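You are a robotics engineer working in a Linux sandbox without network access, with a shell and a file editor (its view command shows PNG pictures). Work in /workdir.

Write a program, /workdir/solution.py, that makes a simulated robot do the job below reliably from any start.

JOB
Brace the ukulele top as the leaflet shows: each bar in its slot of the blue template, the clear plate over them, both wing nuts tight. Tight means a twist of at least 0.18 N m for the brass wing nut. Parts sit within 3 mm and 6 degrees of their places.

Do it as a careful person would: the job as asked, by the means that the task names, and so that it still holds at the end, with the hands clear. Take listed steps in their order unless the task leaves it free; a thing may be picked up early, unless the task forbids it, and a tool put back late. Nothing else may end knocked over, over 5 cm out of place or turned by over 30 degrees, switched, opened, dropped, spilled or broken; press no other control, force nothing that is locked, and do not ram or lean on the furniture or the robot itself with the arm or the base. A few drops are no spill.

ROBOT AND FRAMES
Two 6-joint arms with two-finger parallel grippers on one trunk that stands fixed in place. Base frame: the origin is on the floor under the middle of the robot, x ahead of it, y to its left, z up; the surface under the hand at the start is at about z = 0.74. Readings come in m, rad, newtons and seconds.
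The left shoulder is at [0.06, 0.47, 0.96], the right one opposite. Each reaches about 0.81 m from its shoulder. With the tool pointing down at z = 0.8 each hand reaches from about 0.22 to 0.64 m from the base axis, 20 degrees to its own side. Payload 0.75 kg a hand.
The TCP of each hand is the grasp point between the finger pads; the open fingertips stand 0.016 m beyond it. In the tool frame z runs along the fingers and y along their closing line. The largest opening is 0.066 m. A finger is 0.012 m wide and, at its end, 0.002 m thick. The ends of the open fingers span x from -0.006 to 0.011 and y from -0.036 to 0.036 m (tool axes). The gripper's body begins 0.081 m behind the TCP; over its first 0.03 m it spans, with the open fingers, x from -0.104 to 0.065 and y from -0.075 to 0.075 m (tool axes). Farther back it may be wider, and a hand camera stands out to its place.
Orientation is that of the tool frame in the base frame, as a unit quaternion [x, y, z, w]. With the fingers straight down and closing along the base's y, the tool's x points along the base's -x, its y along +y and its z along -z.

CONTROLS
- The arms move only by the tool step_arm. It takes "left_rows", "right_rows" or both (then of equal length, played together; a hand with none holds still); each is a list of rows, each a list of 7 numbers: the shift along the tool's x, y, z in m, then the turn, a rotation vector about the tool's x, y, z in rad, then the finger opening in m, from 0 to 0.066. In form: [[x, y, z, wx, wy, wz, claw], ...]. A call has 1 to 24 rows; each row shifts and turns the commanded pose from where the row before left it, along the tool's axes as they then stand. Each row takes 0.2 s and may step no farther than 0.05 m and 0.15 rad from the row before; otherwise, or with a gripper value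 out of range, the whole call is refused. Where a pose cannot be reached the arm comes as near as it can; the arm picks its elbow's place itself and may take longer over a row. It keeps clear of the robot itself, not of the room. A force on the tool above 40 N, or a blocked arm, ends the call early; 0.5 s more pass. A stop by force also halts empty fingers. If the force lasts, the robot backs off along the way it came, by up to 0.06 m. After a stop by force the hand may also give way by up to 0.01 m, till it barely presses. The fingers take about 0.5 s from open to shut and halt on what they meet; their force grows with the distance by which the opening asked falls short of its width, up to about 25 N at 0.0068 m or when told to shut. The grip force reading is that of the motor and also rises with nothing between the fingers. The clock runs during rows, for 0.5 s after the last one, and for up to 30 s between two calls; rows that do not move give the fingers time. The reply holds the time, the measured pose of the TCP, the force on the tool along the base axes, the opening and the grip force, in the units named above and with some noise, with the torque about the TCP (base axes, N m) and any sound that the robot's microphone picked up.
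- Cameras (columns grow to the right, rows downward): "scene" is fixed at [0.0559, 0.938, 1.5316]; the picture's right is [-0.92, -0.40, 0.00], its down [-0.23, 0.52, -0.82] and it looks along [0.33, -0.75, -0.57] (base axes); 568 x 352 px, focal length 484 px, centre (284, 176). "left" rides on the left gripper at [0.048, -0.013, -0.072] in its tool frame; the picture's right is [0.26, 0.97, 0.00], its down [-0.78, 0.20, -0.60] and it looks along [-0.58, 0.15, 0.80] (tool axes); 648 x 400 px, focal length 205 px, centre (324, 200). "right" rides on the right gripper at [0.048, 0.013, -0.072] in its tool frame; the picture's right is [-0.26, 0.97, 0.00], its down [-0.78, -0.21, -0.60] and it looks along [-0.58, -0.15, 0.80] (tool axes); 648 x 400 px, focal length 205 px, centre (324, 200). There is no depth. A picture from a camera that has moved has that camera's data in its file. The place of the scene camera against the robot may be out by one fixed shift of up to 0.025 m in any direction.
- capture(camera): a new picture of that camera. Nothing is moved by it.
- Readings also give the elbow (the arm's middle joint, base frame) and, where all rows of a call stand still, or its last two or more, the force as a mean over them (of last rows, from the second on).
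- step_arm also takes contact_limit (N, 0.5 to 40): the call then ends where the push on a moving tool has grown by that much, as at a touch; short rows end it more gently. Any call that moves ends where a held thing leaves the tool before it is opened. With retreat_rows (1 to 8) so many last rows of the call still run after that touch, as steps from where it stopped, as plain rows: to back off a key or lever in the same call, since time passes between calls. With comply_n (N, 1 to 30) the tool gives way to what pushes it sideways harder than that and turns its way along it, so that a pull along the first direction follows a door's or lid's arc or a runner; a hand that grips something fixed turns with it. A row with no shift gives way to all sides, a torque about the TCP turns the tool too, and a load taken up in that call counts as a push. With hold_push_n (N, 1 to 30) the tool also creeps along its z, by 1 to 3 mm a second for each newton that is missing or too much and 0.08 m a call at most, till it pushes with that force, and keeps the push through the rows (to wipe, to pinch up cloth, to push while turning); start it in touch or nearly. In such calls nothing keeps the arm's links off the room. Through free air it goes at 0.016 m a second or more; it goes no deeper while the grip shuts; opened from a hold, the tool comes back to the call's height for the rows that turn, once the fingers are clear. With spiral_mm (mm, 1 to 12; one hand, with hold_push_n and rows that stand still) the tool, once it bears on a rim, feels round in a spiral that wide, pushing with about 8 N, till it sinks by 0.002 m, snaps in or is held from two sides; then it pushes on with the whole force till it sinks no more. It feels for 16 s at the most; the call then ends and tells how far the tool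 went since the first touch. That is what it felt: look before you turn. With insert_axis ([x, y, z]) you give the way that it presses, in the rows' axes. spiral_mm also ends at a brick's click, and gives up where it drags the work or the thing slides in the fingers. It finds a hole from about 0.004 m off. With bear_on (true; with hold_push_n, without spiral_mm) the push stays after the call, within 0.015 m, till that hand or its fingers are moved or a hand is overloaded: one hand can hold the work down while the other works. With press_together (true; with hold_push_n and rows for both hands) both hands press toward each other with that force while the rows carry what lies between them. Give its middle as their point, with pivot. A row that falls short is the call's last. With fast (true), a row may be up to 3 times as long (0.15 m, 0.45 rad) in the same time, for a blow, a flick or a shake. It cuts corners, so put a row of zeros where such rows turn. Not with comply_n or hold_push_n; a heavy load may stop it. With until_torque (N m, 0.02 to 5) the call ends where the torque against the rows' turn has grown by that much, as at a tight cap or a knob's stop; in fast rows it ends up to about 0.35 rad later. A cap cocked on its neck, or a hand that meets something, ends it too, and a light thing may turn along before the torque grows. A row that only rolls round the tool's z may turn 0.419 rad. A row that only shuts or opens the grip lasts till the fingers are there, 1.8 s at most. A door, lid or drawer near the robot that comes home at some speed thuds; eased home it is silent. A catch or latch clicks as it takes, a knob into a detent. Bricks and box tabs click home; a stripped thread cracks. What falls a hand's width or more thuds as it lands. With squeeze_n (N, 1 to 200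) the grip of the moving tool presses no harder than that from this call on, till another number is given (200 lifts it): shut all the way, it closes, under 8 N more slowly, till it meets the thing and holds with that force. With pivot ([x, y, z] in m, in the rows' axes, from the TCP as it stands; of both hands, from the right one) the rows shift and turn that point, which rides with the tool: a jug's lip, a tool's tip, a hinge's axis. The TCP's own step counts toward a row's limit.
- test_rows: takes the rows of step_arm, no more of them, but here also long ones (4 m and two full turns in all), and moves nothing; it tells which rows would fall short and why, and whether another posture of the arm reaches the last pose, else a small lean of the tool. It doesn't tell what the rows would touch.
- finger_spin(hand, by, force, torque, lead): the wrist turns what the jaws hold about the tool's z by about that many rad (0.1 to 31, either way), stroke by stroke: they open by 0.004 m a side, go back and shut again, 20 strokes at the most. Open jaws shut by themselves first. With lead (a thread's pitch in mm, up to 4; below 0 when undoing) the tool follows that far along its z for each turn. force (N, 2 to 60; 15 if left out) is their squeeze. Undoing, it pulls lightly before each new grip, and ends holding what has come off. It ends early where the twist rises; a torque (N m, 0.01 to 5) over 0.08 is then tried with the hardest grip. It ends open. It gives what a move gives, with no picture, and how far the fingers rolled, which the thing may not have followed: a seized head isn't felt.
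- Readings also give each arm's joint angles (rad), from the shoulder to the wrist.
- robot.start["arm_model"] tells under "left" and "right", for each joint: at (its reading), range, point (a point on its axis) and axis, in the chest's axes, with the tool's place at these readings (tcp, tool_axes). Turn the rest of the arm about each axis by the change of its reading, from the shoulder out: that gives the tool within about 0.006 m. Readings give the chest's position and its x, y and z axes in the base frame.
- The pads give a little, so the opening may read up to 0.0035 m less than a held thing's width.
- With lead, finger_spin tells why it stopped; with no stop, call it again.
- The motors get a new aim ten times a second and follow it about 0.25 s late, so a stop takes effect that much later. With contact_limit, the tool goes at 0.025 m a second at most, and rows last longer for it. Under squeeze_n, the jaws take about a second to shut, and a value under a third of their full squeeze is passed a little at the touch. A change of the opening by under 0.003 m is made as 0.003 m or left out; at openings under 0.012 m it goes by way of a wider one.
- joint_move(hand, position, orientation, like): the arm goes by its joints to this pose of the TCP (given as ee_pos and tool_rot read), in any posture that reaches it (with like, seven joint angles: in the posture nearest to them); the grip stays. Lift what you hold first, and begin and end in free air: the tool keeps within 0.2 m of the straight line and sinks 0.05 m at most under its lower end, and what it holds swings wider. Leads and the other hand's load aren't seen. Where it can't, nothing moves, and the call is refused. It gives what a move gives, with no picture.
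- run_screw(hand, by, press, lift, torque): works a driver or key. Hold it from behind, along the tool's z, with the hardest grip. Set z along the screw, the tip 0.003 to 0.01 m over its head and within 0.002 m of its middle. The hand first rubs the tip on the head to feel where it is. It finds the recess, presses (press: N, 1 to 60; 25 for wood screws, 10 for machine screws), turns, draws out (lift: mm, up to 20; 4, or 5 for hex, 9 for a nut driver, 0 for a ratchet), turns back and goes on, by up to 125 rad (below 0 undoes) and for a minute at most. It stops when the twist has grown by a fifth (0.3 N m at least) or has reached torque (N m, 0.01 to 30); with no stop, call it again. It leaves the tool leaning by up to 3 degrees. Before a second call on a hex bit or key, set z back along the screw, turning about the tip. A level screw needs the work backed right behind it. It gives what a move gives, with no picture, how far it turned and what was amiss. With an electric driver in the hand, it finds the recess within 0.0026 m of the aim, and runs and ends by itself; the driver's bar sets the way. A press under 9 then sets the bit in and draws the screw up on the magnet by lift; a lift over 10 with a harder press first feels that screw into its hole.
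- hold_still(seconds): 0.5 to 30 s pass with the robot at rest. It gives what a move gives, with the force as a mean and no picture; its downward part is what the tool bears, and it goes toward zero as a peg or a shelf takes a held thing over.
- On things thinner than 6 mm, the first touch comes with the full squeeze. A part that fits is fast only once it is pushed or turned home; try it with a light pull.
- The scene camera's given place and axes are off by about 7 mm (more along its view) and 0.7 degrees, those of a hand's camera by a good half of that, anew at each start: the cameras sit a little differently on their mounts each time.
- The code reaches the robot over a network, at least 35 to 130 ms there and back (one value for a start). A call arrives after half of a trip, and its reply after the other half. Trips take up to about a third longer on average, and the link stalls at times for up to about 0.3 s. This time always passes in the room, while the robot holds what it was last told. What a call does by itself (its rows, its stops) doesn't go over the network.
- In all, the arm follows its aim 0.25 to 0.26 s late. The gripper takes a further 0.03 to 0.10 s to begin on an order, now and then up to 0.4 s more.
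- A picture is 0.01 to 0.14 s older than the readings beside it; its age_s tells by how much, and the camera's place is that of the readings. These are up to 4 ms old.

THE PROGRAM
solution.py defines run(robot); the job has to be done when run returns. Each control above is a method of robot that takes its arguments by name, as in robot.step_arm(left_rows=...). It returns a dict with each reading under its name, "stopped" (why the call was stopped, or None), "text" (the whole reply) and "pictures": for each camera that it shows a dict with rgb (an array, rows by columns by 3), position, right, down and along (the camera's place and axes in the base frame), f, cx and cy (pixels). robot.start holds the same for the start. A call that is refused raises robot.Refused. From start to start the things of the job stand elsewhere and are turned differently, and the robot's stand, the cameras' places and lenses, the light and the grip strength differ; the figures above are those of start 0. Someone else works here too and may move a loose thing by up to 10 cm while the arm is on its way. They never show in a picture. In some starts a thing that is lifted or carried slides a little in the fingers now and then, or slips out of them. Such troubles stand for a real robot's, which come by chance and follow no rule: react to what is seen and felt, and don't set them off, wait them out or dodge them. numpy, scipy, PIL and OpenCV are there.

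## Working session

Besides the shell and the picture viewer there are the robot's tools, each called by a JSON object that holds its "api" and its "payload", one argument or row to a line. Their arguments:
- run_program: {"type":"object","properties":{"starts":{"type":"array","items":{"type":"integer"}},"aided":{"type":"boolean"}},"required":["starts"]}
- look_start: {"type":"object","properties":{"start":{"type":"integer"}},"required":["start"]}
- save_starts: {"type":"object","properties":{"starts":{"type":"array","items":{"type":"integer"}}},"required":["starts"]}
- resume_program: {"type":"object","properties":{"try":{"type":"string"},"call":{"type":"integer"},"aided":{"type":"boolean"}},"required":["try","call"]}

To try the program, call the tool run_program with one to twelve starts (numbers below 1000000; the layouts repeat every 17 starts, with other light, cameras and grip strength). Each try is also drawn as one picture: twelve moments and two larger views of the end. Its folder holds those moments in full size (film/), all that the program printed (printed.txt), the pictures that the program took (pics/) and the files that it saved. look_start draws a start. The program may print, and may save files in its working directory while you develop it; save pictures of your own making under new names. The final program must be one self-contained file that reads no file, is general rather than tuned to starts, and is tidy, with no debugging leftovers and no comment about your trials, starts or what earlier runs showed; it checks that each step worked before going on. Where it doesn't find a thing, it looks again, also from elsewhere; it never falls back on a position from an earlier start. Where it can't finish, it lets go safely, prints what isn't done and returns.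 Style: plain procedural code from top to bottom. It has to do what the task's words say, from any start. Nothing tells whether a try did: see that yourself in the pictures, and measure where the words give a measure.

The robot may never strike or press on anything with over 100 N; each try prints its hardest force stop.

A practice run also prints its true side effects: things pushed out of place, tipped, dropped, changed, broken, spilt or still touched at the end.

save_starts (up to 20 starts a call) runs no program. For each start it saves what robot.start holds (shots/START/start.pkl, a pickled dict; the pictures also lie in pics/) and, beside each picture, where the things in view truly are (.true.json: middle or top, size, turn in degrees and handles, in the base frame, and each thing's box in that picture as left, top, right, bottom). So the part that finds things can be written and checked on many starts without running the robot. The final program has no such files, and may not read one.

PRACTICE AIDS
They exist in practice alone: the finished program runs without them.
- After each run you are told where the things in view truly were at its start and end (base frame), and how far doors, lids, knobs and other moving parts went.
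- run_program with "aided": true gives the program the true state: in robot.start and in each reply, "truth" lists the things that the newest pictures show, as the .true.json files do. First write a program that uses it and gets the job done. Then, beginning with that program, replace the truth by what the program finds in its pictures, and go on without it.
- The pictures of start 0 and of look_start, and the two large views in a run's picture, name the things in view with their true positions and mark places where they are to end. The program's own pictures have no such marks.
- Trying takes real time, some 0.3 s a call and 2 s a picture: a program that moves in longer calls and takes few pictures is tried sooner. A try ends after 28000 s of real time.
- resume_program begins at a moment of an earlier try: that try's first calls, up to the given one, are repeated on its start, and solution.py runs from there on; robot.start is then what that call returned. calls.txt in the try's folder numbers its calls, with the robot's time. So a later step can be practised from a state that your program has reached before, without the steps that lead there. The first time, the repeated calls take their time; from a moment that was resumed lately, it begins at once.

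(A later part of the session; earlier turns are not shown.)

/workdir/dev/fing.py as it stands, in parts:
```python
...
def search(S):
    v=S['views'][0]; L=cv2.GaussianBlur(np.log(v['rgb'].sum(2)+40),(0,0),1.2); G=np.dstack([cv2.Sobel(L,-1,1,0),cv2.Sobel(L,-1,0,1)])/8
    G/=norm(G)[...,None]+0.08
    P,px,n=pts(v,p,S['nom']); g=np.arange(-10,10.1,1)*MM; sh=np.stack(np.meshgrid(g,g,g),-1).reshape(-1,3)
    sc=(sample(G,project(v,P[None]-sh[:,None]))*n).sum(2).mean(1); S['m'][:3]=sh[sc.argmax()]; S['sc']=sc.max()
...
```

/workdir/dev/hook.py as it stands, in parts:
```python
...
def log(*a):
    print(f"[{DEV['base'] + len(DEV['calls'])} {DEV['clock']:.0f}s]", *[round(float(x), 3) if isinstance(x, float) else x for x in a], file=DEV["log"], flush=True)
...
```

```bash
cd /workdir && grep -v -E "calib|candidate|stops so far| down |stroke|twist| refine | gap | grip | aim |slid|above|held" runs/017_start36/log.txt | cut -c1-200 | awk -F'[][ ]' '$2>536' | head -90
```

```text
[551 1384s] seated? 6 0.853 [0.41 0.23 0.25] [0.17 0.36] (-24,105,36 y-160 T0) (-24.6,105.1,36.4 y19.8 p0.0 r0.0)
[555 1393s] seated? 6 0.826 [0.53 0.45 0.37] [0.28 0.44 0.16 0.36] (-24,105,36 y-160 T0) (-25.1,105.2,36.4 y19.6 p0.0 r0.0)
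[555 1393s] SETBACK slot 6 the short brace did not drop into its slot
[561 1407s] study short brace (-24.3,105.0,36.7 y19.7 p-0.2 r7.8) 0.674 (-24,105,36 y-160 T0)
[565 1416s] study short brace (-24.1,104.4,34.9 y19.7 p-0.1 r-4.6) 0.74 (-24,105,36 y-160 T0)
[565 1416s] plan short brace 1.612 left (-3.4,-1.9,16.3 y0.0 p0.0 r-173.0) 24.532 6.067
[590 1488s] seated? 6 0.885 [0.53 0.13 0.62] [0.35 0.17] (-24,105,36 y-160 T0) (-24.8,105.5,36.4 y19.7 p0.0 r0.0)
[594 1497s] seated? 6 0.853 [0.92 0.43 0.49] [0.29 0.48 0.17 0.34] (-24,105,36 y-160 T0) (-25.1,105.1,36.4 y19.6 p0.0 r0.0)
[594 1497s] SETBACK slot 6 the short brace did not drop into its slot
[600 1510s] study short brace (-24.1,105.0,37.8 y20.1 p0.0 r8.3) 0.649 (-24,105,36 y-160 T0)
[604 1519s] study short brace (-24.0,104.3,35.0 y19.8 p-0.1 r-4.4) 0.739 (-24,105,36 y-160 T0)
[604 1519s] plan short brace 1.413 left (-3.4,-0.2,16.4 y-0.0 p0.0 r-180.0) 23.0 6.067
[628 1586s] seated? 6 0.867 [1.02 0.59 0.08] [0.19 0.32] (-26,106,36 y20 T0) (-24.3,104.9,36.4 y19.7 p0.0 r0.0)
[632 1595s] seated? 6 0.837 [0.88 0.57 0.16] [0.28 0.44 0.19 0.32] (-26,106,36 y20 T0) (-24.5,105.1,36.4 y19.6 p0.0 r0.0)
[632 1595s] SETBACK slot 6 the short brace did not drop into its slot
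[638 1607s] study short brace (-25.1,104.8,37.5 y-160.2 p0.5 r-1.1) 0.734 (-26,106,36 y20 T0)
[638 1607s] plan short brace 1.052 left (-3.4,0.0,14.0 y-0.0 p0.0 r-180.0) 23.0 8.5
[659 1650s] seated? 6 0.906 [0.74 0.36 0.55] [0.19 0.36] (-26,106,36 y20 T0) (-24.3,105.0,36.4 y19.6 p0.0 r0.0)
[663 1659s] seated? 6 0.85 [1.25 0.72 0.27] [0.29 0.5  0.19 0.36] (-26,106,36 y20 T0) (-23.9,105.1,36.4 y19.6 p0.0 r0.0)
[663 1659s] SETBACK slot 6 the short brace did not drop into its slot
[666 1668s] STEP check
[674 1687s] seated? 0 0.939 [0.28 0.26 0.1 ] [0.5  0.34 0.42] (1,-93,36 y180 T0) (1.0,-92.7,36.4 y-0.2 p0.0 r0.0)
[674 1687s] seated? 1 0.873 [0.08 0.16 0.39] [0.47 0.56 0.43] (1,-19,36 y180 T0) (1.3,-18.7,36.4 y-0.2 p0.0 r0.0)
[678 1696s] study long brace (92.8,275.5,12.9 y1.3 p0.1 r0.8) 0.956 (92,276,13 y-179 T0)
[678 1696s] plan long brace 1.037 left (3.4,0.0,14.0 y180.0 p0.0 r180.0) 23.0 8.5
[702 1755s] seated? 2 0.863 [0.65 1.02 1.08] [0.54 0.53] (2,44,36 y-90 T0) (2.1,42.6,36.4 y89.5 p0.0 r0.0)
[702 1755s] MARK bar seated
[771 1949s] TEXT step_arm the left forearm leant on something, up to 9 N
[772 1949s] study long brace (107.3,311.9,4.6 y-5.8 p2.3 r-84.7) 0.559 (106,312,3 y-4 T90)
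[773 1954s] STOPPED step_arm stopped in row 5 (left hand): the arm was blocked; the commanded pose is now the measured one
[773 1954s] SETBACK check the left arm stopped: stopped in row 5 (left hand): the arm was blocked; the commanded pose is now the measured one
[781 1970s] seated? 0 0.934 [0.33 0.36 0.22] [0.49 0.33 0.4 ] (1,-93,36 y180 T0) (0.8,-93.0,36.4 y-0.1 p0.0 r0.0)
[781 1970s] seated? 1 0.904 [0.51 0.31 0.81] [0.33 0.59 0.42] (1,-19,36 y180 T0) (0.9,-19.0,36.4 y-0.1 p0.0 r0.0)
[781 1970s] seated? 2 0.9 [0.92 0.68 0.9 ] [0.3  0.27 0.46] (2,44,36 y-90 T0) (0.9,42.5,36.4 y89.9 p0.0 r0.0)
[785 1981s] study long brace (107.2,311.8,4.4 y-5.7 p2.0 r-82.3) 0.569 (106,312,3 y-4 T90)
[789 1992s] study long brace (107.5,311.6,4.5 y-5.4 p1.9 r-86.3) 0.528 (106,312,3 y-4 T90)
[789 1992s] plan long brace 16.564 left (-35.4,-16.6,-3.6 y6.8 p1.7 r-76.1) 24.307 3.35
[802 2042s] spot long brace inf None
[802 2042s] MARK before hand-over
[802 2042s] meeting 1.054 (-87.3,-111.0,149.8 y-151.2 p24.2 r-59.7) (15.6,0.0,14.9 y0.0 p-7.0 r-180.0) (-32.7,-17.3,0.0 y7.6 p-1.1 r-87.0)
[807 2061s] offered 0.239 (-89.3,-109.7,145.3 y-150.9 p23.4 r-60.1) (-83.3,-108.7,142.2 y-150.8 p22.5 r-57.2) (-92,-114,143 y-147 T59)
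[807 2061s] MARK offered
[817 2080s] spot long brace 1.299 (-82.2,-80.7,33.5 y-90.1 p0.0 r0.0)
[832 2120s] study long brace (-81.3,-82.7,33.6 y-90.6 p0.4 r178.8) 0.358 (-81,-74,34 y-90 T0)
[836 2129s] study long brace (-86.5,-95.5,26.6 y-90.1 p-0.3 r-92.2) 0.354 (-81,-74,34 y-90 T0)
[836 2129s] SETBACK check the long brace is not where it was seen
[844 2164s] seated? 0 0.917 [0.13 0.56 0.34] [0.37 0.35 0.42] (1,-93,36 y180 T0) (0.8,-93.1,36.4 y-0.1 p0.0 r0.0)
[844 2164s] seated? 1 0.896 [0.37 0.58 0.64] [0.34 0.6  0.43] (1,-19,36 y180 T0) (0.9,-19.1,36.4 y-0.1 p0.0 r0.0)
[844 2164s] seated? 2 0.858 [1.28 0.39 0.53] [0.27 0.3  0.48 0.55] (2,44,36 y-90 T0) (1.1,42.4,36.4 y89.9 p0.0 r0.0)
[966 2517s] study long brace (-89.3,-116.2,32.0 y89.7 p-0.0 r-0.1) 0.514 (-81,-74,34 y-90 T0)
[970 2527s] study long brace (-89.2,-116.2,31.0 y89.8 p0.0 r-1.1) 0.538 (-81,-74,34 y-90 T0)
[970 2527s] plan long brace 1.27 left (7.2,0.0,13.9 y180.0 p14.0 r180.0) 23.0 8.5
[993 2594s] seated? 3 0.543 [0.3  0.41 1.93] [0.51 0.33] (2,44,36 y-90 T0) (32.0,40.9,36.4 y79.4 p0.0 r0.0)
[993 2594s] MARK bar seated
[993 2594s] seated? 4 0.894 [0.36 0.92 0.13] [0.19 0.22] (-30,42,36 y100 T0) (-29.8,41.6,36.4 y99.4 p0.0 r0.0)
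[997 2603s] seated? 4 0.882 [0.18 0.75 0.11] [0.18 0.46] (-30,42,36 y100 T0) (-28.6,42.1,36.4 y99.5 p0.0 r0.0)
[1001 2611s] study long brace (-30.5,43.1,36.8 y-80.1 p0.4 r-4.4) 0.704 (-30,42,36 y100 T0)
[1001 2611s] plan long brace 1.522 left (-11.9,-0.1,15.2 y-0.0 p0.0 r-180.0) 23.0 7.283
[1023 2666s] seated? 4 0.848 [0.49 0.6  0.06] [0.47 0.17] (-28,42,36 y-80 T0) (-29.1,42.3,36.4 y99.6 p0.0 r0.0)
[1027 2675s] seated? 4 0.824 [0.19 0.84 0.83] [0.5  0.17 0.47 0.2 ] (-28,42,36 y-80 T0) (-28.8,42.2,36.4 y99.7 p0.0 r0.0)
[1027 2675s] SETBACK check the long brace did not drop into its slot
[1037 2697s] seated? 0 0.923 [0.13 0.27 0.24] [0.41 0.35 0.41] (1,-93,36 y180 T0) (1.1,-92.8,36.4 y-0.1 p0.0 r0.0)
[1037 2697s] seated? 1 0.884 [0.07 0.41 0.22] [0.39 0.56 0.43] (1,-19,36 y180 T0) (1.1,-18.8,36.4 y-0.1 p0.0 r0.0)
[1037 2697s] seated? 2 0.877 [0.76 1.13 0.72] [0.27 0.3  0.46] (2,44,36 y-90 T0) (1.2,42.7,36.4 y89.9 p0.0 r0.0)
[1037 2697s] seated? 3 0.612 [0.82 0.29 1.57] [0.29 0.39 0.38 0.43] (2,44,36 y-90 T0) (32.1,41.7,36.4 y79.9 p0.0 r0.0)
[1041 2708s] study long brace (-27.4,42.0,36.1 y99.9 p0.1 r-7.3) 0.684 (-28,42,36 y-80 T0)
[1041 2708s] plan long brace 1.583 left (1.4,-2.0,16.0 y179.1 p-6.9 r172.9) 24.532 7.283
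[1065 2765s] seated? 4 0.915 [0.08 0.86 0.18] [0.48 0.18] (-28,43,36 y100 T0) (-28.3,42.1,36.4 y99.5 p0.0 r0.0)
[1069 2774s] seated? 4 0.874 [0.05 1.15 0.03] [0.5  0.18 0.48 0.21] (-28,43,36 y100 T0) (-27.9,42.1,36.4 y99.6 p0.0 r0.0)
[1069 2774s] SETBACK check the long brace did not drop into its slot
[1072 2784s] STEP plate
[1076 2794s] study plate (175.6,-0.1,25.0 y90.3 p0.1 r1.0) 0.913 (176,0,20 y-90 T0)
[1076 2794s] plan plate 4.81 left (10.5,3.3,13.3 y169.2 p26.0 r-156.5) 41.122 9.982
[1093 2833s] MARK aimed
[1106 2854s] MARK aimed
[1119 2875s]   tipped 0.5 (2,1,72 y-90 T3)
[1127 2895s] plate laid 0.704 [0.54 1.31 0.99] (1.9,-1.8,59.0 y89.9 p-0.1 r1.2) (3,-1,55 y-90 T0)
[1127 2895s] MARK plate laid
[1127 2895s] STEP right nut
[1132 2909s] study wing nut (178.6,-219.4,15.6 y96.8 p0.1 r1.1) 0.829 (177,-219,15 y95 T0)
[1132 2909s] plan wing nut 8.438 right (0.0,8.9,13.1 y-90.0 p28.0 r-180.0) 50.0 5.0
[1145 2936s] spot wing nut 0.212 (-82.0,-119.8,35.5 y89.5 p0.0 r0.0)
[1159 2969s] study wing nut (-80.8,-117.1,35.4 y90.6 p-0.8 r-0.5) 0.844 (-81,-117,36 y91 T0)
[1159 2969s] plan wing nut 1.813 right (-5.3,0.0,10.3 y0.0 p7.0 r180.0) 25.0 6.0
[1172 3002s] MARK aimed
[1190 3039s] nut seen 0.798 (1.7,-146.3,66.2 y1.4 p-0.1 r-0.1) (1,-146,65 y1 T0)
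[1190 3039s] MARK nut started
[1285 3267s] STOPPED step_arm stopped in row 6 (right hand): the torque grew by the amount asked; the commanded pose is now the measured one
[1285 3267s] MARK nut bears
[1293 3284s] nut seen 0.813 (-3.7,-145.6,59.3 y140.9 p-2.1 r-0.6) (-3,-146,57 y141 T0)
```

```bash
cd /workdir && for s in 37 39 40 41 46 48 50; do echo "== $s"; grep -E "seated\?" runs/017_start$s/log.txt | cut -c1-135 | awk '{$1="";$2="";$3=""; print}' | head -40; done
```

```text
== 37
   0 0.811 [0.73 0.49 0.96] [0.54 0.78] (1,-93,36 y0 T0) (0.4,-92.4,36.4 y0.3 p0.0 r0.0)
   2 0.875 [0.53 0.64 0.67] [0.39 0.68] (1,44,36 y-90 T0) (0.1,43.4,36.4 y90.3 p0.0 r0.0)
   3 0.955 [1.09 0.17 0.8 ] [0.44 0.69] (31,43,36 y-100 T0) (30.8,42.4,36.4 y80.1 p0.0 r0.0)
   4 0.645 [0.92 0.24 0.49] [0.36 0.33] (-30,42,38 y-80 T3) (-31.1,42.3,36.4 y100.0 p0.0 r0.0)
   5 0.83 [0.23 0.97 0.8 ] [0.64 0.33] (28,106,36 y160 T0) (26.5,105.0,36.4 y-20.0 p0.0 r0.0)
   6 0.899 [0.58 0.44 0.51] [0.44 0.26] (-26,105,36 y-160 T0) (-27.2,105.2,36.4 y20.1 p0.0 r0.0)
   0 0.881 [0.29 0.2 0.36] [0.83 0.57] (1,-93,36 y0 T0) (0.4,-92.5,36.4 y0.0 p0.0 r0.0)
   0 0.918 [0.42 0.25 0.26] [0.84 0.57] (1,-93,36 y0 T0) (0.3,-92.4,36.4 y0.1 p0.0 r0.0)
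   0 0.898 [0.57 0.47 0.54] [0.83 0.57] (1,-93,36 y0 T0) (0.2,-92.3,36.4 y0.1 p0.0 r0.0)
   0 0.888 [0.74 0.38 0.42] [0.84 0.57] (1,-93,36 y0 T0) (0.0,-92.3,36.4 y0.1 p0.0 r0.0)
== 39
   0 0.937 [0.62 1.02 0.74] [0.67 0.51] (0,-92,36 y180 T0) (0.3,-92.3,36.4 y0.2 p0.0 r0.0)
   1 0.895 [0.47 0.7 0.72] [0.54 0.73] (0,-19,36 y0 T0) (-1.3,-17.1,36.4 y0.1 p0.0 r0.0)
   2 0.739 [0.76 0.47 0.23] [0.67 0.44] (1,44,36 y-90 T0) (-1.0,44.5,36.4 y90.4 p0.0 r0.0)
   3 0.879 [0.14 0.94 0.88] [0.56 0.37] (32,42,36 y-100 T0) (30.3,43.7,36.4 y80.2 p0.0 r0.0)
   4 0.702 [0.69 1.42 5.1 ] [0.54 0.43] (-30,41,38 y-80 T3) (-32.6,42.7,36.4 y100.6 p0.0 r0.0)
   4 0.603 [1.24 1.02 2.43] [0.42 0.63 0.41 0.56] (-30,41,38 y-80 T3) (-31.8,43.3,36.4 y100.2 p0.0 r0.0)
   4 0.703 [0.32 1.31 5.13] [0.54 0.43] (-30,41,38 y-80 T3) (-32.3,42.5,36.4 y100.6 p0.0 r0.0)
   4 0.676 [0.81 0.58 5.06] [0.44 0.6 0.55 0.42] (-30,41,38 y-80 T3) (-31.6,43.2,36.4 y100.2 p0.0 r0.0)
   4 0.717 [0.29 1.43 4.92] [0.53 0.43] (-30,42,38 y-80 T3) (-32.5,42.6,36.4 y100.7 p0.0 r0.0)
   4 0.641 [0.27 1.01 3.73] [0.6 0.42 0.55 0.42] (-30,42,38 y-80 T3) (-31.7,43.3,36.4 y100.2 p0.0 r0.0)
   4 0.432 [0.43 1. 1.97] [0.66 0.46] (-33,43,37 y100 T66) (-32.4,42.4,36.4 y100.7 p0.0 r0.0)
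   4 0.518 [0.97 0.79 2.93] [0.45 0.67 0.65 0.45] (-33,43,37 y100 T66) (-31.6,43.0,36.4 y100.2 p0.0 r0.0)
   5 0.516 [2.85 1.43 5.6 ] [0.42 0.55] (28,106,38 y-20 T7) (24.9,107.4,36.4 y-20.0 p0.0 r0.0)
   5 0.696 [0.52 1.66 5.97] [0.46 0.42 0.39 0.54] (28,106,38 y-20 T7) (26.4,106.3,36.4 y-20.0 p0.0 r0.0)
   5 0.517 [4.31 0.64 5.34] [0.42 0.54] (29,106,39 y-20 T7) (25.0,108.2,36.4 y-20.0 p0.0 r0.0)
   5 0.691 [1.56 1.49 5.75] [0.47 0.42 0.38 0.54] (29,106,39 y-20 T7) (26.8,106.6,36.4 y-19.9 p0.0 r0.0)
   5 0.513 [0.66 0.71 0.39] [0.42 0.53] (30,106,39 y-20 T7) (24.8,107.9,36.4 y-19.8 p0.0 r0.0)
   6 0.778 [0.79 1.54 2.28] [0.38 0.52] (-26,106,36 y20 T0) (-27.4,105.9,36.4 y20.0 p0.0 r0.0)
   0 0.859 [0.72 0.4 0.71] [0.74 0.53 0.58] (0,-92,36 y180 T0) (0.6,-92.3,36.4 y0.2 p0.0 r0.0)
   1 0.784 [0.6 0.69 1.18] [0.7 0.73 0.55] (1,-19,36 y0 T0) (0.4,-18.3,36.4 y0.2 p0.0 r0.0)
   2 0.864 [1.3 0.61 0.22] [0.68 0.44 0.51 0.49] (1,44,36 y-90 T0) (0.2,43.2,36.4 y90.2 p0.0 r0.0)
   3 0.846 [0.63 0.2 0.35] [0.36 0.4 0.64 0.42] (32,42,36 y-100 T0) (31.1,42.3,36.4 y80.2 p0.0 r0.0)
   4 0.906 [0.17 1.05 1. ] [0.49 0.64] (-31,44,36 y100 T0) (-30.6,42.2,36.4 y99.7 p0.0 r0.0)
   5 0.639 [0.14 1.32 0.92] [0.47 0.47 0.65 0.63] (30,106,39 y-20 T7) (27.6,105.3,36.4 y-20.3 p0.0 r0.0)
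   6 0.963 [1.16 0.91 0.82] [0.58 0.38] (-26,105,36 y20 T0) (-26.3,105.6,36.4 y19.7 p0.0 r0.0)
== 40
   0 0.93 [0.29 0.04 0.8 ] [0.53 0.71] (0,-93,36 y180 T0) (-0.1,-92.0,36.4 y0.0 p0.0 r0.0)
   1 0.654 [1.86 0.61 0.39] [0.57 0.82] (-1,-19,38 y180 T3) (0.1,-17.9,36.4 y0.1 p0.0 r0.0)
   2 0.663 [0.91 0.6 1.19] [0.54 0.45] (1,43,38 y-90 T3) (-0.2,43.5,36.4 y90.0 p0.0 r0.0)
   3 0.853 [0.22 0.2 0.65] [0.3 0.63] (32,42,36 y80 T0) (30.7,42.9,36.4 y80.1 p0.0 r0.0)
   5 0.815 [0.33 0.97 0.24] [0.38 0.63] (27,106,36 y-20 T0) (26.2,105.9,36.4 y-19.9 p0.0 r0.0)
   0 0.939 [0.98 0.75 1.2 ] [0.47 0.66] (0,-93,36 y180 T0) (0.9,-92.6,36.4 y0.3 p0.0 r0.0)
   1 0.851 [2.25 0.68 4.04] [0.69 0.77] (-1,-19,38 y180 T3) (0.5,-18.6,36.4 y0.3 p0.0 r0.0)
   1 0.649 [1.77 0.77 1.52] [0.58 0.85] (-1,-19,38 y180 T3) (-0.0,-18.4,36.4 y0.1 p0.0 r0.0)
   2 0.759 [0.15 1.04 4.39] [0.43 0.4 0.51 0.52] (1,43,38 y-90 T3) (-0.1,43.1,36.4 y90.1 p0.0 r0.0)
   2 0.689 [0.13 1.27 0.74] [0.47 0.53] (1,43,38 y-90 T3) (-0.2,43.4,36.4 y90.0 p0.0 r0.0)
   3 0.818 [0.33 0.2 0.36] [0.32 0.34 0.57 0.51] (32,42,36 y80 T0) (30.7,42.4,36.4 y80.0 p0.0 r0.0)
   0 0.953 [0.32 0.84 0.88] [0.47 0.68] (0,-93,36 y180 T0) (0.2,-92.3,36.4 y0.0 p0.0 r0.0)
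   1 0.751 [1.78 0.67 0.56] [0.68 0.78] (-1,-19,38 y180 T3) (0.2,-18.3,36.4 y0.0 p0.0 r0.0)
   2 0.774 [0.09 0.78 4.42] [0.39 0.39 0.52 0.52] (1,43,38 y-90 T3) (0.1,43.2,36.4 y90.0 p0.0 r0.0)
   2 0.638 [0.92 1.23 1.03] [0.54 0.46] (1,43,38 y-90 T3) (-0.2,43.7,36.4 y90.0 p0.0 r0.0)
   3 0.823 [0.11 0.11 0.22] [0.32 0.24 0.58 0.51] (32,42,36 y80 T0) (30.7,42.7,36.4 y80.0 p0.0 r0.0)
   0 0.949 [0.3 0.7 1. ] [0.47 0.66] (0,-93,36 y180 T0) (0.1,-92.3,36.4 y-0.1 p0.0 r0.0)
   1 0.82 [1.81 1.24 1.69] [0.68 0.78] (-1,-19,38 y180 T3) (0.2,-18.3,36.4 y-0.1 p0.0 r0.0)
   2 0.766 [0.28 0.45 4.82] [0.42 0.37 0.51 0.55] (1,43,38 y-90 T3) (0.3,43.2,36.4 y89.9 p0.0 r0.0)
   2 0.658 [0.02 0.97 0.78] [0.53 0.48] (1,43,38 y-90 T3) (-0.4,43.3,36.4 y90.0 p0.0 r0.0)
   3 0.834 [0.34 0.17 0.3 ] [0.31 0.32 0.54 0.49] (32,42,36 y80 T0) (30.5,42.4,36.4 y80.0 p0.0 r0.0)
   0 0.949 [0.37 0.5 1.39] [0.48 0.65] (0,-93,36 y180 T0) (0.2,-92.2,36.4 y-0.1 p0.0 r0.0)
   1 0.816 [1.21 1.14 5.15] [0.68 0.76] (-1,-19,38 y180 T3) (0.2,-18.2,36.4 y-0.1 p0.0 r0.0)
   1 0.648 [1.32 0.42 1.22] [0.59 0.82] (-1,-19,38 y180 T3) (0.1,-18.3,36.4 y-0.1 p0.0 r0.0)
   2 0.737 [0.1 0.79 4.6 ] [0.43 0.37 0.51 0.55] (1,43,38 y-90 T3) (0.2,43.2,36.4 y89.9 p0.0 r0.0)
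   2 0.682 [0.03 1.28 1.02] [0.52 0.46] (1,43,38 y-90 T3) (-0.4,43.3,36.4 y90.1 p0.0 r0.0)
   3 0.826 [0.3 0.26 0.05] [0.32 0.29 0.54 0.5 ] (32,42,36 y80 T0) (30.5,42.3,36.4 y80.1 p0.0 r0.0)
== 41
   0 0.949 [0.2 0.42 0.99] [0.86 0.62] (0,-92,36 y-180 T0) (0.4,-92.6,36.4 y0.2 p0.0 r0.0)
   1 0.817 [0.05 1.04 1.44] [0.58 0.84] (0,-18,36 y0 T0) (-0.6,-17.8,36.4 y-0.1 p0.0 r0.0)
   2 0.839 [0.07 0.14 0.91] [0.32 0.68] (1,43,36 y-90 T0) (-0.0,43.5,36.4 y89.9 p0.0 r0.0)
   3 0.785 [2.15 0.16 4.55] [0.64 0.29] (31,40,39 y-100 T3) (30.9,42.4,36.4 y79.9 p0.0 r0.0)
   3 0.699 [2.36 0.78 4.94] [0.26 0.52 0.67 0.29] (31,40,39 y-100 T3) (31.2,42.3,36.4 y79.9 p0.0 r0.0)
   3 0.877 [0.32 0.41 1.8 ] [0.69 0.27] (31,42,36 y-100 T0) (31.1,42.4,36.4 y80.0 p0.0 r0.0)
   4 0.91 [1.33 0.4 1.19] [0.67 0.47] (-31,43,36 y-80 T0) (-31.2,42.0,36.4 y99.7 p0.0 r0.0)
   5 0.696 [3.16 1.6 3.96] [0.32 0.69] (29,104,39 y160 T7) (26.8,105.7,36.4 y-20.1 p0.0 r0.0)
   5 0.707 [2.17 0.32 4.95] [0.26 0.62 0.7 0.35] (29,104,39 y160 T7) (27.8,105.6,36.4 y-20.0 p0.0 r0.0)
   5 0.867 [0.05 0.4 0.37] [0.28 0.72] (27,105,36 y160 T0) (27.1,105.8,36.4 y-20.1 p0.0 r0.0)
   6 0.509 [0.64 0.55 1.25] [0.24 0.52] (-26,108,37 y20 T57) (-26.3,104.9,36.4 y19.9 p0.0 r0.0)
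   0 0.95 [0.73 0.14 1.44] [0.95 0.62] (0,-92,36 y180 T0) (0.6,-92.7,36.4 y0.0 p0.0 r0.0)
   1 0.924 [0.33 0.13 1.04] [0.8 0.99] (0,-18,36 y0 T0) (0.6,-18.7,36.4 y0.0 p0.0 r0.0)
   2 0.833 [0.08 0.27 0.9 ] [0.38 0.23 0.55] (1,43,36 y-90 T0) (0.6,42.8,36.4 y90.0 p0.0 r0.0)
   3 0.844 [0.44 0.33 0.38] [0.26 0.36 0.82 0.61] (31,42,36 y-100 T0) (31.5,41.8,36.4 y80.0 p0.0 r0.0)
   4 0.872 [1.04 0.36 0.62] [0.46 0.19 0.2 ] (-31,43,36 y-80 T0) (-30.3,41.8,36.4 y100.0 p0.0 r0.0)
   4 0.851 [1.48 0.36 1.03] [0.49 0.2 ] (-31,43,36 y-80 T0) (-30.3,42.3,36.4 y99.9 p0.0 r0.0)
   4 0.663 [1.64 1.96 2.96] [0.19 0.49] (-31,41,39 y-80 T3) (-30.2,41.7,36.4 y100.0 p0.0 r0.0)
   4 0.647 [1.21 2.49 4.51] [0.7 0.21 0.51 0.59] (-31,41,39 y-80 T3) (-29.8,42.4,36.4 y99.8 p0.0 r0.0)
   0 0.929 [0.91 0.71 1.27] [0.94 0.6 ] (0,-92,36 y180 T0) (0.9,-92.6,36.4 y0.1 p0.0 r0.0)
   1 0.932 [0.51 0.54 0.95] [0.8 0.93] (0,-18,36 y0 T0) (0.7,-18.6,36.4 y0.1 p0.0 r0.0)
   2 0.827 [0.07 0.2 0.42] [0.39 0.23 0.58] (1,43,36 y-90 T0) (0.5,42.9,36.4 y90.1 p0.0 r0.0)
   3 0.848 [0.36 0.41 0.46] [0.26 0.36 0.85 0.63] (31,42,36 y-100 T0) (31.4,42.0,36.4 y80.1 p0.0 r0.0)
   4 0.644 [1.06 0.67 0.86] [0.22 0.47] (-31,41,38 y-80 T3) (-30.4,42.2,36.4 y99.9 p0.0 r0.0)
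   5 0.831 [0.57 0.32 0.12] [0.54 0.36 0.53] (27,105,36 y160 T0) (27.6,105.5,36.4 y-20.1 p0.0 r0.0)
   6 0.549 [0.4 1.43 1.02] [0.62 0.21] (-26,108,37 y20 T52) (-26.4,105.6,36.4 y19.9 p0.0 r0.0)
== 46
   0 0.839 [0.43 0.52 0.49] [0.57 0.74] (0,-91,36 y0 T0) (0.3,-91.8,36.4 y0.2 p0.0 r0.0)
   1 0.877 [1.18 0.31 1.38] [0.87 0.57] (-1,-18,36 y-180 T0) (0.3,-18.3,36.4 y0.2 p0.0 r0.0)
   2 0.91 [1.22 0.34 0.57] [0.74 0.54] (0,44,36 y-90 T0) (0.3,43.1,36.4 y90.2 p0.0 r0.0)
   3 0.904 [0.24 0.36 1.16] [0.78 0.59] (32,42,36 y80 T0) (30.7,42.1,36.4 y80.1 p0.0 r0.0)
   4 0.907 [0.42 0.44 1.25] [0.5 0.48] (-30,43,36 y100 T0) (-30.7,41.8,36.4 y100.0 p0.0 r0.0)
   5 0.775 [0.9 0.97 0.74] [0.59 0.45] (28,106,36 y160 T0) (26.6,105.1,36.4 y-19.8 p0.0 r0.0)
   6 0.882 [0.94 0.86 0.22] [0.57 0.5 ] (-28,106,36 y20 T0) (-26.2,105.1,36.4 y19.9 p0.0 r0.0)
   0 0.765 [0.17 0.32 1.19] [0.78 0.64] (0,-91,36 y0 T0) (0.3,-92.4,36.4 y0.2 p0.0 r0.0)
   1 0.907 [0.59 0.51 1.01] [0.56 0.82] (-1,-18,36 y-180 T0) (0.1,-18.5,36.4 y0.2 p0.0 r0.0)
   2 0.946 [0.92 0.09 0.22] [0.55 0.53] (1,44,36 y-90 T0) (-0.1,43.0,36.4 y90.2 p0.0 r0.0)
   3 0.838 [0.08 0.22 0.75] [0.54 0.56 0.65 0.64] (32,42,36 y80 T0) (30.8,42.1,36.4 y80.2 p0.0 r0.0)
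   4 0.914 [0. 0.19 0.82] [0.51 0.45] (-30,42,36 y100 T0) (-31.0,42.0,36.4 y100.2 p0.0 r0.0)
   5 0.893 [0.11 0.8 1.23] [0.5 0.57] (28,106,36 y160 T0) (26.7,105.5,36.4 y-19.8 p0.0 r0.0)
   6 0.833 [0.16 0.97 1.14] [0.68 0.58] (-28,106,36 y20 T0) (-27.3,105.4,36.4 y20.2 p0.0 r0.0)
== 48
   0 0.887 [0.69 0.97 0.26] [0.62 0.74] (0,-93,36 y0 T0) (-0.1,-92.1,36.4 y0.3 p0.0 r0.0)
   1 0.818 [0.28 0.19 0.68] [0.91 0.6 ] (1,-19,36 y0 T0) (-0.0,-18.3,36.4 y0.1 p0.0 r0.0)
   2 0.811 [0.03 0.23 0.1 ] [0.7 0.46] (1,44,36 y-90 T0) (-0.0,43.8,36.4 y90.2 p0.0 r0.0)
   3 0.851 [0.25 0.34 0.31] [0.77 0.5 ] (31,43,36 y80 T0) (30.9,42.5,36.4 y80.2 p0.0 r0.0)
   4 0.913 [0.41 0.45 0.31] [0.68 0.57] (-31,43,36 y100 T0) (-30.5,42.7,36.4 y100.0 p0.0 r0.0)
   5 0.802 [0.86 0.45 0.54] [0.42 0.65] (27,105,36 y161 T0) (26.1,105.3,36.4 y-19.7 p0.0 r0.0)
   6 0.903 [0.87 0.66 0.75] [0.57 0.47] (-27,105,36 y-160 T0) (-27.1,105.3,36.4 y20.0 p0.0 r0.0)
   0 0.901 [0.31 0.28 0.52] [0.9 0.63] (0,-93,36 y0 T0) (0.1,-92.6,36.4 y-0.1 p0.0 r0.0)
   1 0.865 [0.4 0.25 0.59] [0.62 0.84] (1,-19,36 y0 T0) (0.2,-18.6,36.4 y-0.1 p0.0 r0.0)
   2 0.843 [0.51 0.89 1.86] [0.48 0.45 0.69] (1,44,36 y-90 T0) (0.3,42.9,36.4 y89.9 p0.0 r0.0)
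   3 0.876 [0.92 0.73 1.04] [0.51 0.49 0.54 0.61] (31,42,36 y80 T0) (31.2,41.8,36.4 y79.9 p0.0 r0.0)
   4 0.936 [0.66 0.62 0.69] [0.52 0.49] (-31,42,36 y100 T0) (-30.6,41.9,36.4 y99.9 p0.0 r0.0)
   5 0.834 [0.23 0.59 2.11] [0.58 0.56] (27,105,36 y161 T0) (27.4,105.2,36.4 y-20.1 p0.0 r0.0)
   6 0.914 [0.56 0.68 1.84] [0.7 0.53] (-27,105,36 y-160 T0) (-26.6,105.3,36.4 y19.9 p0.0 r0.0)
== 50
   0 0.857 [0.34 0.8 1.18] [0.82 0.64] (0,-92,36 y-180 T0) (-0.5,-92.0,36.4 y0.1 p0.0 r0.0)
   1 0.881 [0.22 0.56 1.29] [0.96 0.61] (1,-18,36 y0 T0) (-0.3,-18.6,36.4 y0.0 p0.0 r0.0)
   2 0.88 [0.29 0.57 0.5 ] [0.27 0.78] (-1,44,36 y90 T0) (-0.0,43.3,36.4 y90.1 p0.0 r0.0)
   3 0.8 [0.63 0.71 0.71] [0.27 0.77] (32,43,36 y-100 T0) (30.6,41.8,36.4 y80.1 p0.0 r0.0)
   4 0.734 [1.43 0.48 4.85] [0.31 0.7 ] (-30,42,38 y100 T3) (-31.0,42.4,36.4 y100.0 p0.0 r0.0)
   4 0.681 [1.38 0.24 5.04] [0.72 0.31 0.72 0.22] (-30,42,38 y100 T3) (-30.8,42.2,36.4 y100.0 p0.0 r0.0)
   4 0.851 [0.36 0.87 0.23] [0.23 0.76] (-31,42,36 y100 T0) (-30.7,42.5,36.4 y100.1 p0.0 r0.0)
   5 0.631 [1.56 1.7 3.9 ] [0.36 0.65] (29,106,38 y160 T7) (26.6,104.7,36.4 y-19.8 p0.0 r0.0)
   5 0.603 [1.43 1.53 4.5 ] [0.64 0.29 0.37 0.69] (29,106,38 y160 T7) (27.0,105.2,36.4 y-19.9 p0.0 r0.0)
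   5 0.915 [0.2 0.6 0.65] [0.24 0.73] (27,106,36 y160 T0) (26.5,104.5,36.4 y-19.8 p0.0 r0.0)
   0 0.825 [0.58 1.62 2. ] [0.75 0.61 0.67] (6,-91,36 y-179 T0) (5.8,-91.5,36.4 y1.1 p0.0 r0.0)
   1 0.889 [0.42 0.19 0.21] [0.62 0.88 0.65] (5,-18,36 y1 T0) (4.3,-17.5,36.4 y1.1 p0.0 r0.0)
   2 0.857 [0.02 0.14 0.78] [0.29 0.35 0.78] (3,44,36 y91 T0) (3.1,43.9,36.4 y91.1 p0.0 r0.0)
   3 0.822 [0.65 0.69 0.91] [0.67 0.23 0.34 0.33] (35,44,36 y-99 T0) (34.0,43.6,36.4 y81.1 p0.0 r0.0)
   4 0.903 [0.91 0.18 0.22] [0.2 0.21] (-28,42,36 y101 T0) (-27.8,42.3,36.4 y101.1 p0.0 r0.0)
   4 0.862 [0.26 0.59 0.4 ] [0.29 0.77] (-28,42,36 y101 T0) (-27.6,42.3,36.4 y101.1 p0.0 r0.0)
   5 0.806 [0.95 0.19 1.57] [0.31 0.37] (29,107,36 y161 T0) (29.1,106.7,36.4 y-18.9 p0.0 r0.0)
   0 0.84 [0.62 1.24 1.8 ] [0.71 0.6 0.67] (6,-91,36 y-179 T0) (6.0,-92.0,36.4 y1.1 p0.0 r0.0)
   1 0.9 [0.35 0.14 0.18] [0.67 0.91 0.67] (5,-18,36 y1 T0) (4.5,-18.0,36.4 y1.1 p0.0 r0.0)
   2 0.862 [0.38 0.3 0.62] [0.27 0.34 0.76] (3,44,36 y91 T0) (3.3,43.5,36.4 y91.1 p0.0 r0.0)
   3 0.779 [1. 0.72 0.93] [0.67 0.22 0.31 0.32] (35,44,36 y-99 T0) (34.2,43.1,36.4 y81.1 p0.0 r0.0)
   4 0.885 [0.42 0.45 0.56] [0.2 0.2] (-28,42,36 y101 T0) (-27.6,41.9,36.4 y101.1 p0.0 r0.0)
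   5 0.814 [0.49 0.26 1.67] [0.22 0.44] (29,107,36 y161 T0) (29.1,106.4,36.4 y-18.9 p0.0 r0.0)
   0 0.838 [0.13 1.18 1.87] [0.69 0.61 0.68] (10,-91,36 y-178 T0) (9.8,-91.7,36.4 y2.1 p0.0 r0.0)
   1 0.906 [0. 0.45 0.41] [0.65 0.89 0.68] (8,-18,36 y2 T0) (7.0,-17.8,36.4 y2.1 p0.0 r0.0)
   2 0.882 [1.08 0.52 0.16] [0.29 0.32 0.78] (5,45,36 y92 T0) (4.7,43.7,36.4 y92.1 p0.0 r0.0)
   3 0.779 [0.4 0.8 0.37] [0.68 0.23 0.31 0.34] (37,45,36 y-98 T0) (35.7,43.8,36.4 y82.1 p0.0 r0.0)
   4 0.891 [0.23 0.46 0.04] [0.2 0.21] (-26,42,36 y102 T0) (-26.1,41.5,36.4 y102.1 p0.0 r0.0)
   4 0.865 [0.11 0.26 0.82] [0.75 0.73] (-26,42,36 y102 T0) (-25.5,41.9,36.4 y102.1 p0.0 r0.0)
   5 0.783 [0.69 0.3 1.58] [0.24 0.45] (30,107,36 y162 T0) (30.1,107.4,36.4 y-17.9 p0.0 r0.0)
   0 0.812 [0.53 1.28 1.8 ] [0.71 0.61 0.69] (10,-91,36 y-178 T0) (10.1,-91.7,36.4 y2.2 p0.0 r0.0)
   1 0.878 [0.66 0.25 0.26] [0.69 0.89 0.67] (8,-18,36 y2 T0) (7.3,-17.8,36.4 y2.2 p0.0 r0.0)
   2 0.894 [1. 0.05 0.17] [0.28 0.33 0.81] (5,45,36 y92 T0) (5.0,43.7,36.4 y92.2 p0.0 r0.0)
   3 0.816 [1.04 0.49 0.63] [0.69 0.24 0.31 0.34] (37,45,36 y-98 T0) (35.9,43.8,36.4 y82.2 p0.0 r0.0)
   4 0.876 [0.22 0.42 0.93] [0.2 0.21] (-26,42,36 y102 T0) (-25.9,41.5,36.4 y102.2 p0.0 r0.0)
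   5 0.839 [0.13 0.61 0.68] [0.23 0.44] (30,107,36 y162 T0) (29.6,107.0,36.4 y-17.8 p0.0 r0.0)
```

```bash
cd /workdir && cat dev/load.py; cat > dev/t20.py <<'E'
import re,sys,glob
import numpy as np
SL=[(0,-92.2,0),(0,-18.2,0),(0,43.3,90),(30.9,42.3,80),(-30.9,42.3,100),(27,105.7,-20),(-27,105.7,20)]
for d in sorted(glob.glob(f'runs/{sys.argv[1]}_start*/log.txt')):
    L=open(d).read().split('\n')
    for i,l in enumerate(L):
        if ' above ' in l:
            g=next(x for x in L[i::-1] if ' grip ' in x)
            s=next((x for x in L[i:] if 'seated?' in x),None)
            if not s: continue
            ab=re.search(r'above \[(.*?)\] \((.*?),(.*?),(.*?) y(.*?) p(.*?) r',l)
            yaw=float(re.findall(r' y(-?[\d.]+) p',g)[0])
            fw=np.sign(np.cos(np.radians(float(ab[5]))))
            m=re.search(r'seated\? (\d).*\((-?\d+),(-?\d+),(-?\d+) y(-?\d+) T(\d+)\) \((.*?),(.*?),',s)
            n=int(m[1]); ax=np.array([np.cos(np.radians(yaw)),np.sin(np.radians(yaw))])*fw
            off=np.array([float(m[2])-float(m[7]),float(m[3])-float(m[8])])
            print(d[5:16],l.split()[0],n,'above',ab[1],'grip',ab[2],ab[4],'p',ab[6],'dir %.0f'%np.degrees(np.arctan2(ax[1],ax[0])),'| along %.1f'%(off@ax),'T',m[6],'<<<<' if int(m[6])>1 else '')
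E
python3 dev/t20.py 017
```

```text
import pickle,glob,sys,time,json
def src(*fs):
    for f in fs: exec(compile(open(f).read(),f,'exec'),sys._getframe(1).f_globals)
def load(run):
    import cv2,numpy as np
    np.set_printoptions(linewidth=220,suppress=True,precision=2)
    R=pickle.load(open((glob.glob(f'/workdir/runs/{run}/rec.pkl')+glob.glob(f'/workdir/runs/{run}*/rec.pkl'))[0],'rb'))
    for v in R['views']:
        v['rgb']=cv2.imdecode(R['calls'][v['call']][2]['pictures'][v['hand']]['rgb'],1).astype(np.float32)
    return R
017_start36 [84 0 above -1.01 -0.55  7.72 grip -9.0 12.4 p 21.6 dir -0 | along 0.1 T 0 
017_start36 [115 1 above -2.47  0.89  7.9  grip -3.7 12.3 p -6.6 dir 180 | along -1.2 T 3 <<<<
017_start36 [145 1 above -1.11 -1.01  5.46 grip -1.5 13.8 p -6.4 dir -180 | along -0.1 T 0 
017_start36 [176 2 above -0.63  0.11  6.24 grip 4.2 11.4 p -0.5 dir 90 | along 0.4 T 0 
017_start36 [214 2 above -2.65 -0.25  6.99 grip -3.7 16.1 p 0.0 dir 90 | along 0.8 T 0 
017_start36 [246 2 above -2.76 -1.53  6.15 grip 4.9 17.0 p 7.3 dir -90 | along -0.8 T 0 
017_start36 [281 2 above -0.45 -0.08  5.69 grip 2.8 16.8 p -6.4 dir 90 | along 0.8 T 0 
017_start36 [318 3 above -2.07  0.34  4.87 grip -7.2 15.1 p 8.1 dir -100 | along 0.5 T 0 
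017_start36 [357 3 above -1.66  0.1   6.5  grip -12.1 17.2 p -0.1 dir 80 | along 1.0 T 0 
017_start36 [387 3 above -0.84 -0.37  5.57 grip -4.9 16.6 p -7.0 dir 80 | along 1.3 T 0 
017_start36 [419 3 above -1.38  0.69  5.52 grip -13.5 15.2 p 8.0 dir -100 | along -0.4 T 0 
017_start36 [458 4 above -2.02 -0.37  6.56 grip -3.0 20.6 p -0.3 dir 100 | along -1.4 T 3 <<<<
017_start36 [493 4 above -0.86 -0.4   6.45 grip -4.1 13.8 p 0.3 dir 100 | along -0.1 T 0 
017_start36 [517 5 above -0.93 -0.32  4.77 grip -4.8 12.5 p 1.0 dir 160 | along -0.4 T 0 
017_start36 [543 6 above -1.49  0.22  7.2  grip -6.3 13.2 p 7.0 dir 20 | along 0.5 T 0 
017_start36 [582 6 above -0.11  0.46  6.35 grip -3.5 15.5 p -0.1 dir 20 | along 0.6 T 0 
017_start36 [620 6 above -1.08 -1.21  5.03 grip -4.7 16.4 p 0.4 dir -160 | along 1.2 T 0 
017_start36 [651 6 above -1.94 -0.23  7.99 grip -3.0 15.3 p -0.3 dir -160 | along 1.3 T 0 
017_start36 [694 2 above -3.33  0.1   5.9  grip 2.2 12.8 p -0.0 dir -90 | along -1.4 T 0 
017_start36 [985 3 above -1.28 -0.42  6.61 grip 8.1 13.2 p 14.1 dir -100 | along 2.0 T 0 
017_start36 [1015 4 above -1.58 -0.38  5.87 grip -12.2 12.9 p 1.2 dir 100 | along -0.5 T 0 
017_start36 [1057 4 above -1.74  0.85  7.41 grip 2.1 17.1 p -7.1 dir 100 | along 0.8 T 0 
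017_start37 [88 0 above -1.51 -0.4   4.58 grip 4.5 13.6 p 0.1 dir 0 | along 0.6 T 0 
017_start37 [145 2 above -0.24 -1.09  5.75 grip -3.1 12.1 p 0.2 dir 90 | along 0.6 T 0 
017_start37 [173 3 above -0.21  1.23  4.49 grip -2.0 12.7 p -0.2 dir 80 | along 0.6 T 0 
017_start37 [201 4 above -1.97  0.22  6.52 grip -5.0 13.0 p 7.1 dir 100 | along -0.5 T 3 <<<<
017_start37 [229 5 above -1.01 -0.31  5.74 grip -6.4 13.1 p 7.0 dir 160 | along -1.1 T 0 
017_start37 [254 6 above -1.43  0.66  5.   grip 8.4 14.5 p 14.0 dir -160 | along -1.1 T 0 
017_start39 [104 0 above -0.42 -0.91  4.5  grip 0.9 14.6 p -7.4 dir 180 | along 0.3 T 0 
017_start39 [135 1 above -1.23 -0.63  6.72 grip -8.6 11.7 p 20.5 dir 0 | along 1.3 T 0 
017_start39 [164 2 above -1.66  0.08  5.38 grip -3.9 13.0 p 7.1 dir -90 | along 0.5 T 0 
017_start39 [189 3 above -3.01 -0.08  5.16 grip -8.3 14.4 p 14.0 dir -99 | along 1.4 T 0 
017_start39 [214 4 above -1.75 -0.45  6.14 grip -2.8 14.0 p -7.3 dir 100 | along -2.1 T 3 <<<<
017_start39 [244 4 above -1.53 -0.53  5.66 grip -3.3 14.2 p -7.0 dir 100 | along -1.9 T 3 <<<<
017_start39 [275 4 above -1.45  0.06  6.2  grip 2.4 14.3 p -15.0 dir 100 | along -1.0 T 3 <<<<
017_start39 [310 4 above -0.32  1.71  6.29 grip 4.4 13.8 p 0.9 dir 101 | along 0.7 T 66 <<<<
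017_start39 [342 5 above -0.98  0.12  6.84 grip -0.8 14.1 p -6.9 dir 160 | along -3.4 T 7 <<<<
017_start39 [379 5 above -1.31 -0.85  5.69 grip -3.4 13.3 p 0.2 dir 160 | along -4.5 T 7 <<<<
017_start39 [414 5 above -2.01 -1.    5.14 grip -1.8 14.0 p -7.0 dir 160 | along -5.5 T 7 <<<<
017_start39 [445 6 above -0.38  0.65  6.06 grip -4.0 13.7 p 6.5 dir 20 | along 1.4 T 0 
017_start39 [519 4 above -1.   -0.31  7.37 grip 14.9 13.8 p 7.5 dir 100 | along 1.8 T 0 
017_start40 [86 0 above -1.49  0.29  5.57 grip -4.9 14.0 p 6.4 dir -0 | along 0.1 T 0 
017_start40 [117 1 above -2.56  2.09  4.45 grip -4.6 11.6 p 0.4 dir 0 | along -1.1 T 3 <<<<
017_start40 [142 2 above -2.19 -0.13  5.82 grip -3.3 12.5 p -0.9 dir 90 | along -0.5 T 3 <<<<
017_start40 [170 3 above -1.57 -1.04  6.02 grip -5.8 13.1 p 7.0 dir 80 | along -0.7 T 0 
017_start40 [217 5 above -2.08 -0.47  6.4  grip -3.9 11.9 p 0.1 dir 160 | along -0.7 T 0 
017_start41 [104 0 above -0.6   0.06  5.24 grip 2.5 14.2 p -6.7 dir -180 | along 0.4 T 0 
017_start41 [135 1 above -1.52  2.48  4.5  grip -8.0 11.7 p 14.3 dir 0 | along 0.6 T 0 
017_start41 [164 2 above -2.37  0.23  6.79 grip -5.0 12.6 p 7.3 dir -90 | along 0.5 T 0 
017_start41 [194 3 above -1.28 -0.3   7.3  grip 5.4 10.2 p 6.3 dir -101 | along 2.3 T 3 <<<<
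017_start41 [226 3 above -1.28 -1.15  8.78 grip 5.7 13.2 p 7.2 dir -100 | along 0.4 T 0 
017_start41 [421 4 above -0.99 -1.01  5.61 grip 4.0 12.6 p 6.9 dir 101 | along 0.9 T 0 
017_start41 [449 5 above -3.54 -0.44  7.13 grip 5.0 13.3 p -0.1 dir 159 | along -2.7 T 7 <<<<
017_start41 [484 5 above -0.84  0.85  5.96 grip 0.6 15.2 p -7.0 dir 160 | along -0.2 T 0 
017_start41 [513 6 above -0.43 -2.06  7.52 grip -5.1 11.8 p 0.2 dir 20 | along 1.3 T 57 <<<<
017_start41 [556 4 above -2.97 -0.69  7.17 grip -0.9 17.6 p -14.7 dir 100 | along -0.5 T 3 <<<<
017_start41 [600 4 above -1.27  0.38  6.16 grip 1.2 15.2 p -6.6 dir 100 | along -1.1 T 3 <<<<
017_start46 [84 0 above -1.8   0.16  4.38 grip -1.1 15.0 p -6.7 dir -180 | along 0.3 T 0 
017_start46 [141 1 above -1.34  0.16  6.28 grip 5.1 12.2 p 0.4 dir 180 | along 1.3 T 0 
017_start46 [166 2 above -1.86  0.1   5.61 grip -3.8 13.9 p 0.2 dir 90 | along 0.9 T 0 
017_start46 [195 3 above -2.39  1.2   4.48 grip 4.8 11.9 p -0.8 dir -100 | along -0.1 T 0 
017_start46 [223 4 above -1.59 -0.09  6.37 grip -4.8 13.4 p 7.1 dir 100 | along 1.1 T 0 
017_start46 [249 5 above -1.15  0.28  5.67 grip 3.7 12.6 p -0.0 dir 160 | along -1.0 T 0 
017_start46 [273 6 above -1.58 -1.54  4.13 grip -3.7 12.9 p 0.0 dir -160 | along 1.4 T 0 
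017_start48 [85 0 above -1.24 -0.02  5.46 grip -1.6 13.1 p -6.9 dir 180 | along -0.1 T 0 
017_start48 [114 1 above -0.65  0.28  6.78 grip 3.8 14.4 p -0.1 dir 1 | along 1.0 T 0 
017_start48 [140 2 above -0.9   0.23  6.22 grip -2.4 12.0 p -0.7 dir 90 | along 0.2 T 0 
017_start48 [169 3 above -0.43 -1.01  5.35 grip 5.3 11.5 p -0.6 dir 80 | along 0.5 T 0 
017_start48 [195 4 above  0.62 -0.4   4.59 grip 4.7 13.3 p -0.4 dir 100 | along 0.4 T 0 
017_start48 [224 5 above -1.38 -0.6   6.04 grip -5.3 13.1 p -0.3 dir 160 | along -0.9 T 0 
017_start48 [250 6 above -1.2   0.11  6.84 grip 8.2 13.3 p 14.1 dir -160 | along 0.0 T 0 
017_start50 [88 0 above -1.35  1.23  6.1  grip 0.3 14.9 p -12.2 dir 180 | along -0.5 T 0 
017_start50 [116 1 above -0.54  0.17  6.75 grip 6.3 12.9 p 8.4 dir -0 | along 1.3 T 0 
017_start50 [142 2 above -1.47 -0.63  6.85 grip 3.8 12.0 p -0.2 dir 90 | along 0.7 T 0 
017_start50 [174 3 above -1.07  0.79  6.49 grip 4.7 13.8 p -0.0 dir -100 | along -1.4 T 0 
017_start50 [225 4 above -2.01  0.86  7.56 grip 4.7 10.1 p 1.2 dir 100 | along -0.6 T 3 <<<<
017_start50 [257 4 above -1.2  -0.31  4.88 grip 1.6 13.8 p -6.6 dir 101 | along -0.4 T 0 
017_start50 [285 5 above -1.89  0.68  6.99 grip -4.3 13.7 p 7.2 dir 160 | along -1.8 T 7 <<<<
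017_start50 [318 5 above -0.69 -0.1   5.97 grip -5.3 13.5 p -0.0 dir 160 | along 0.0 T 0 
```

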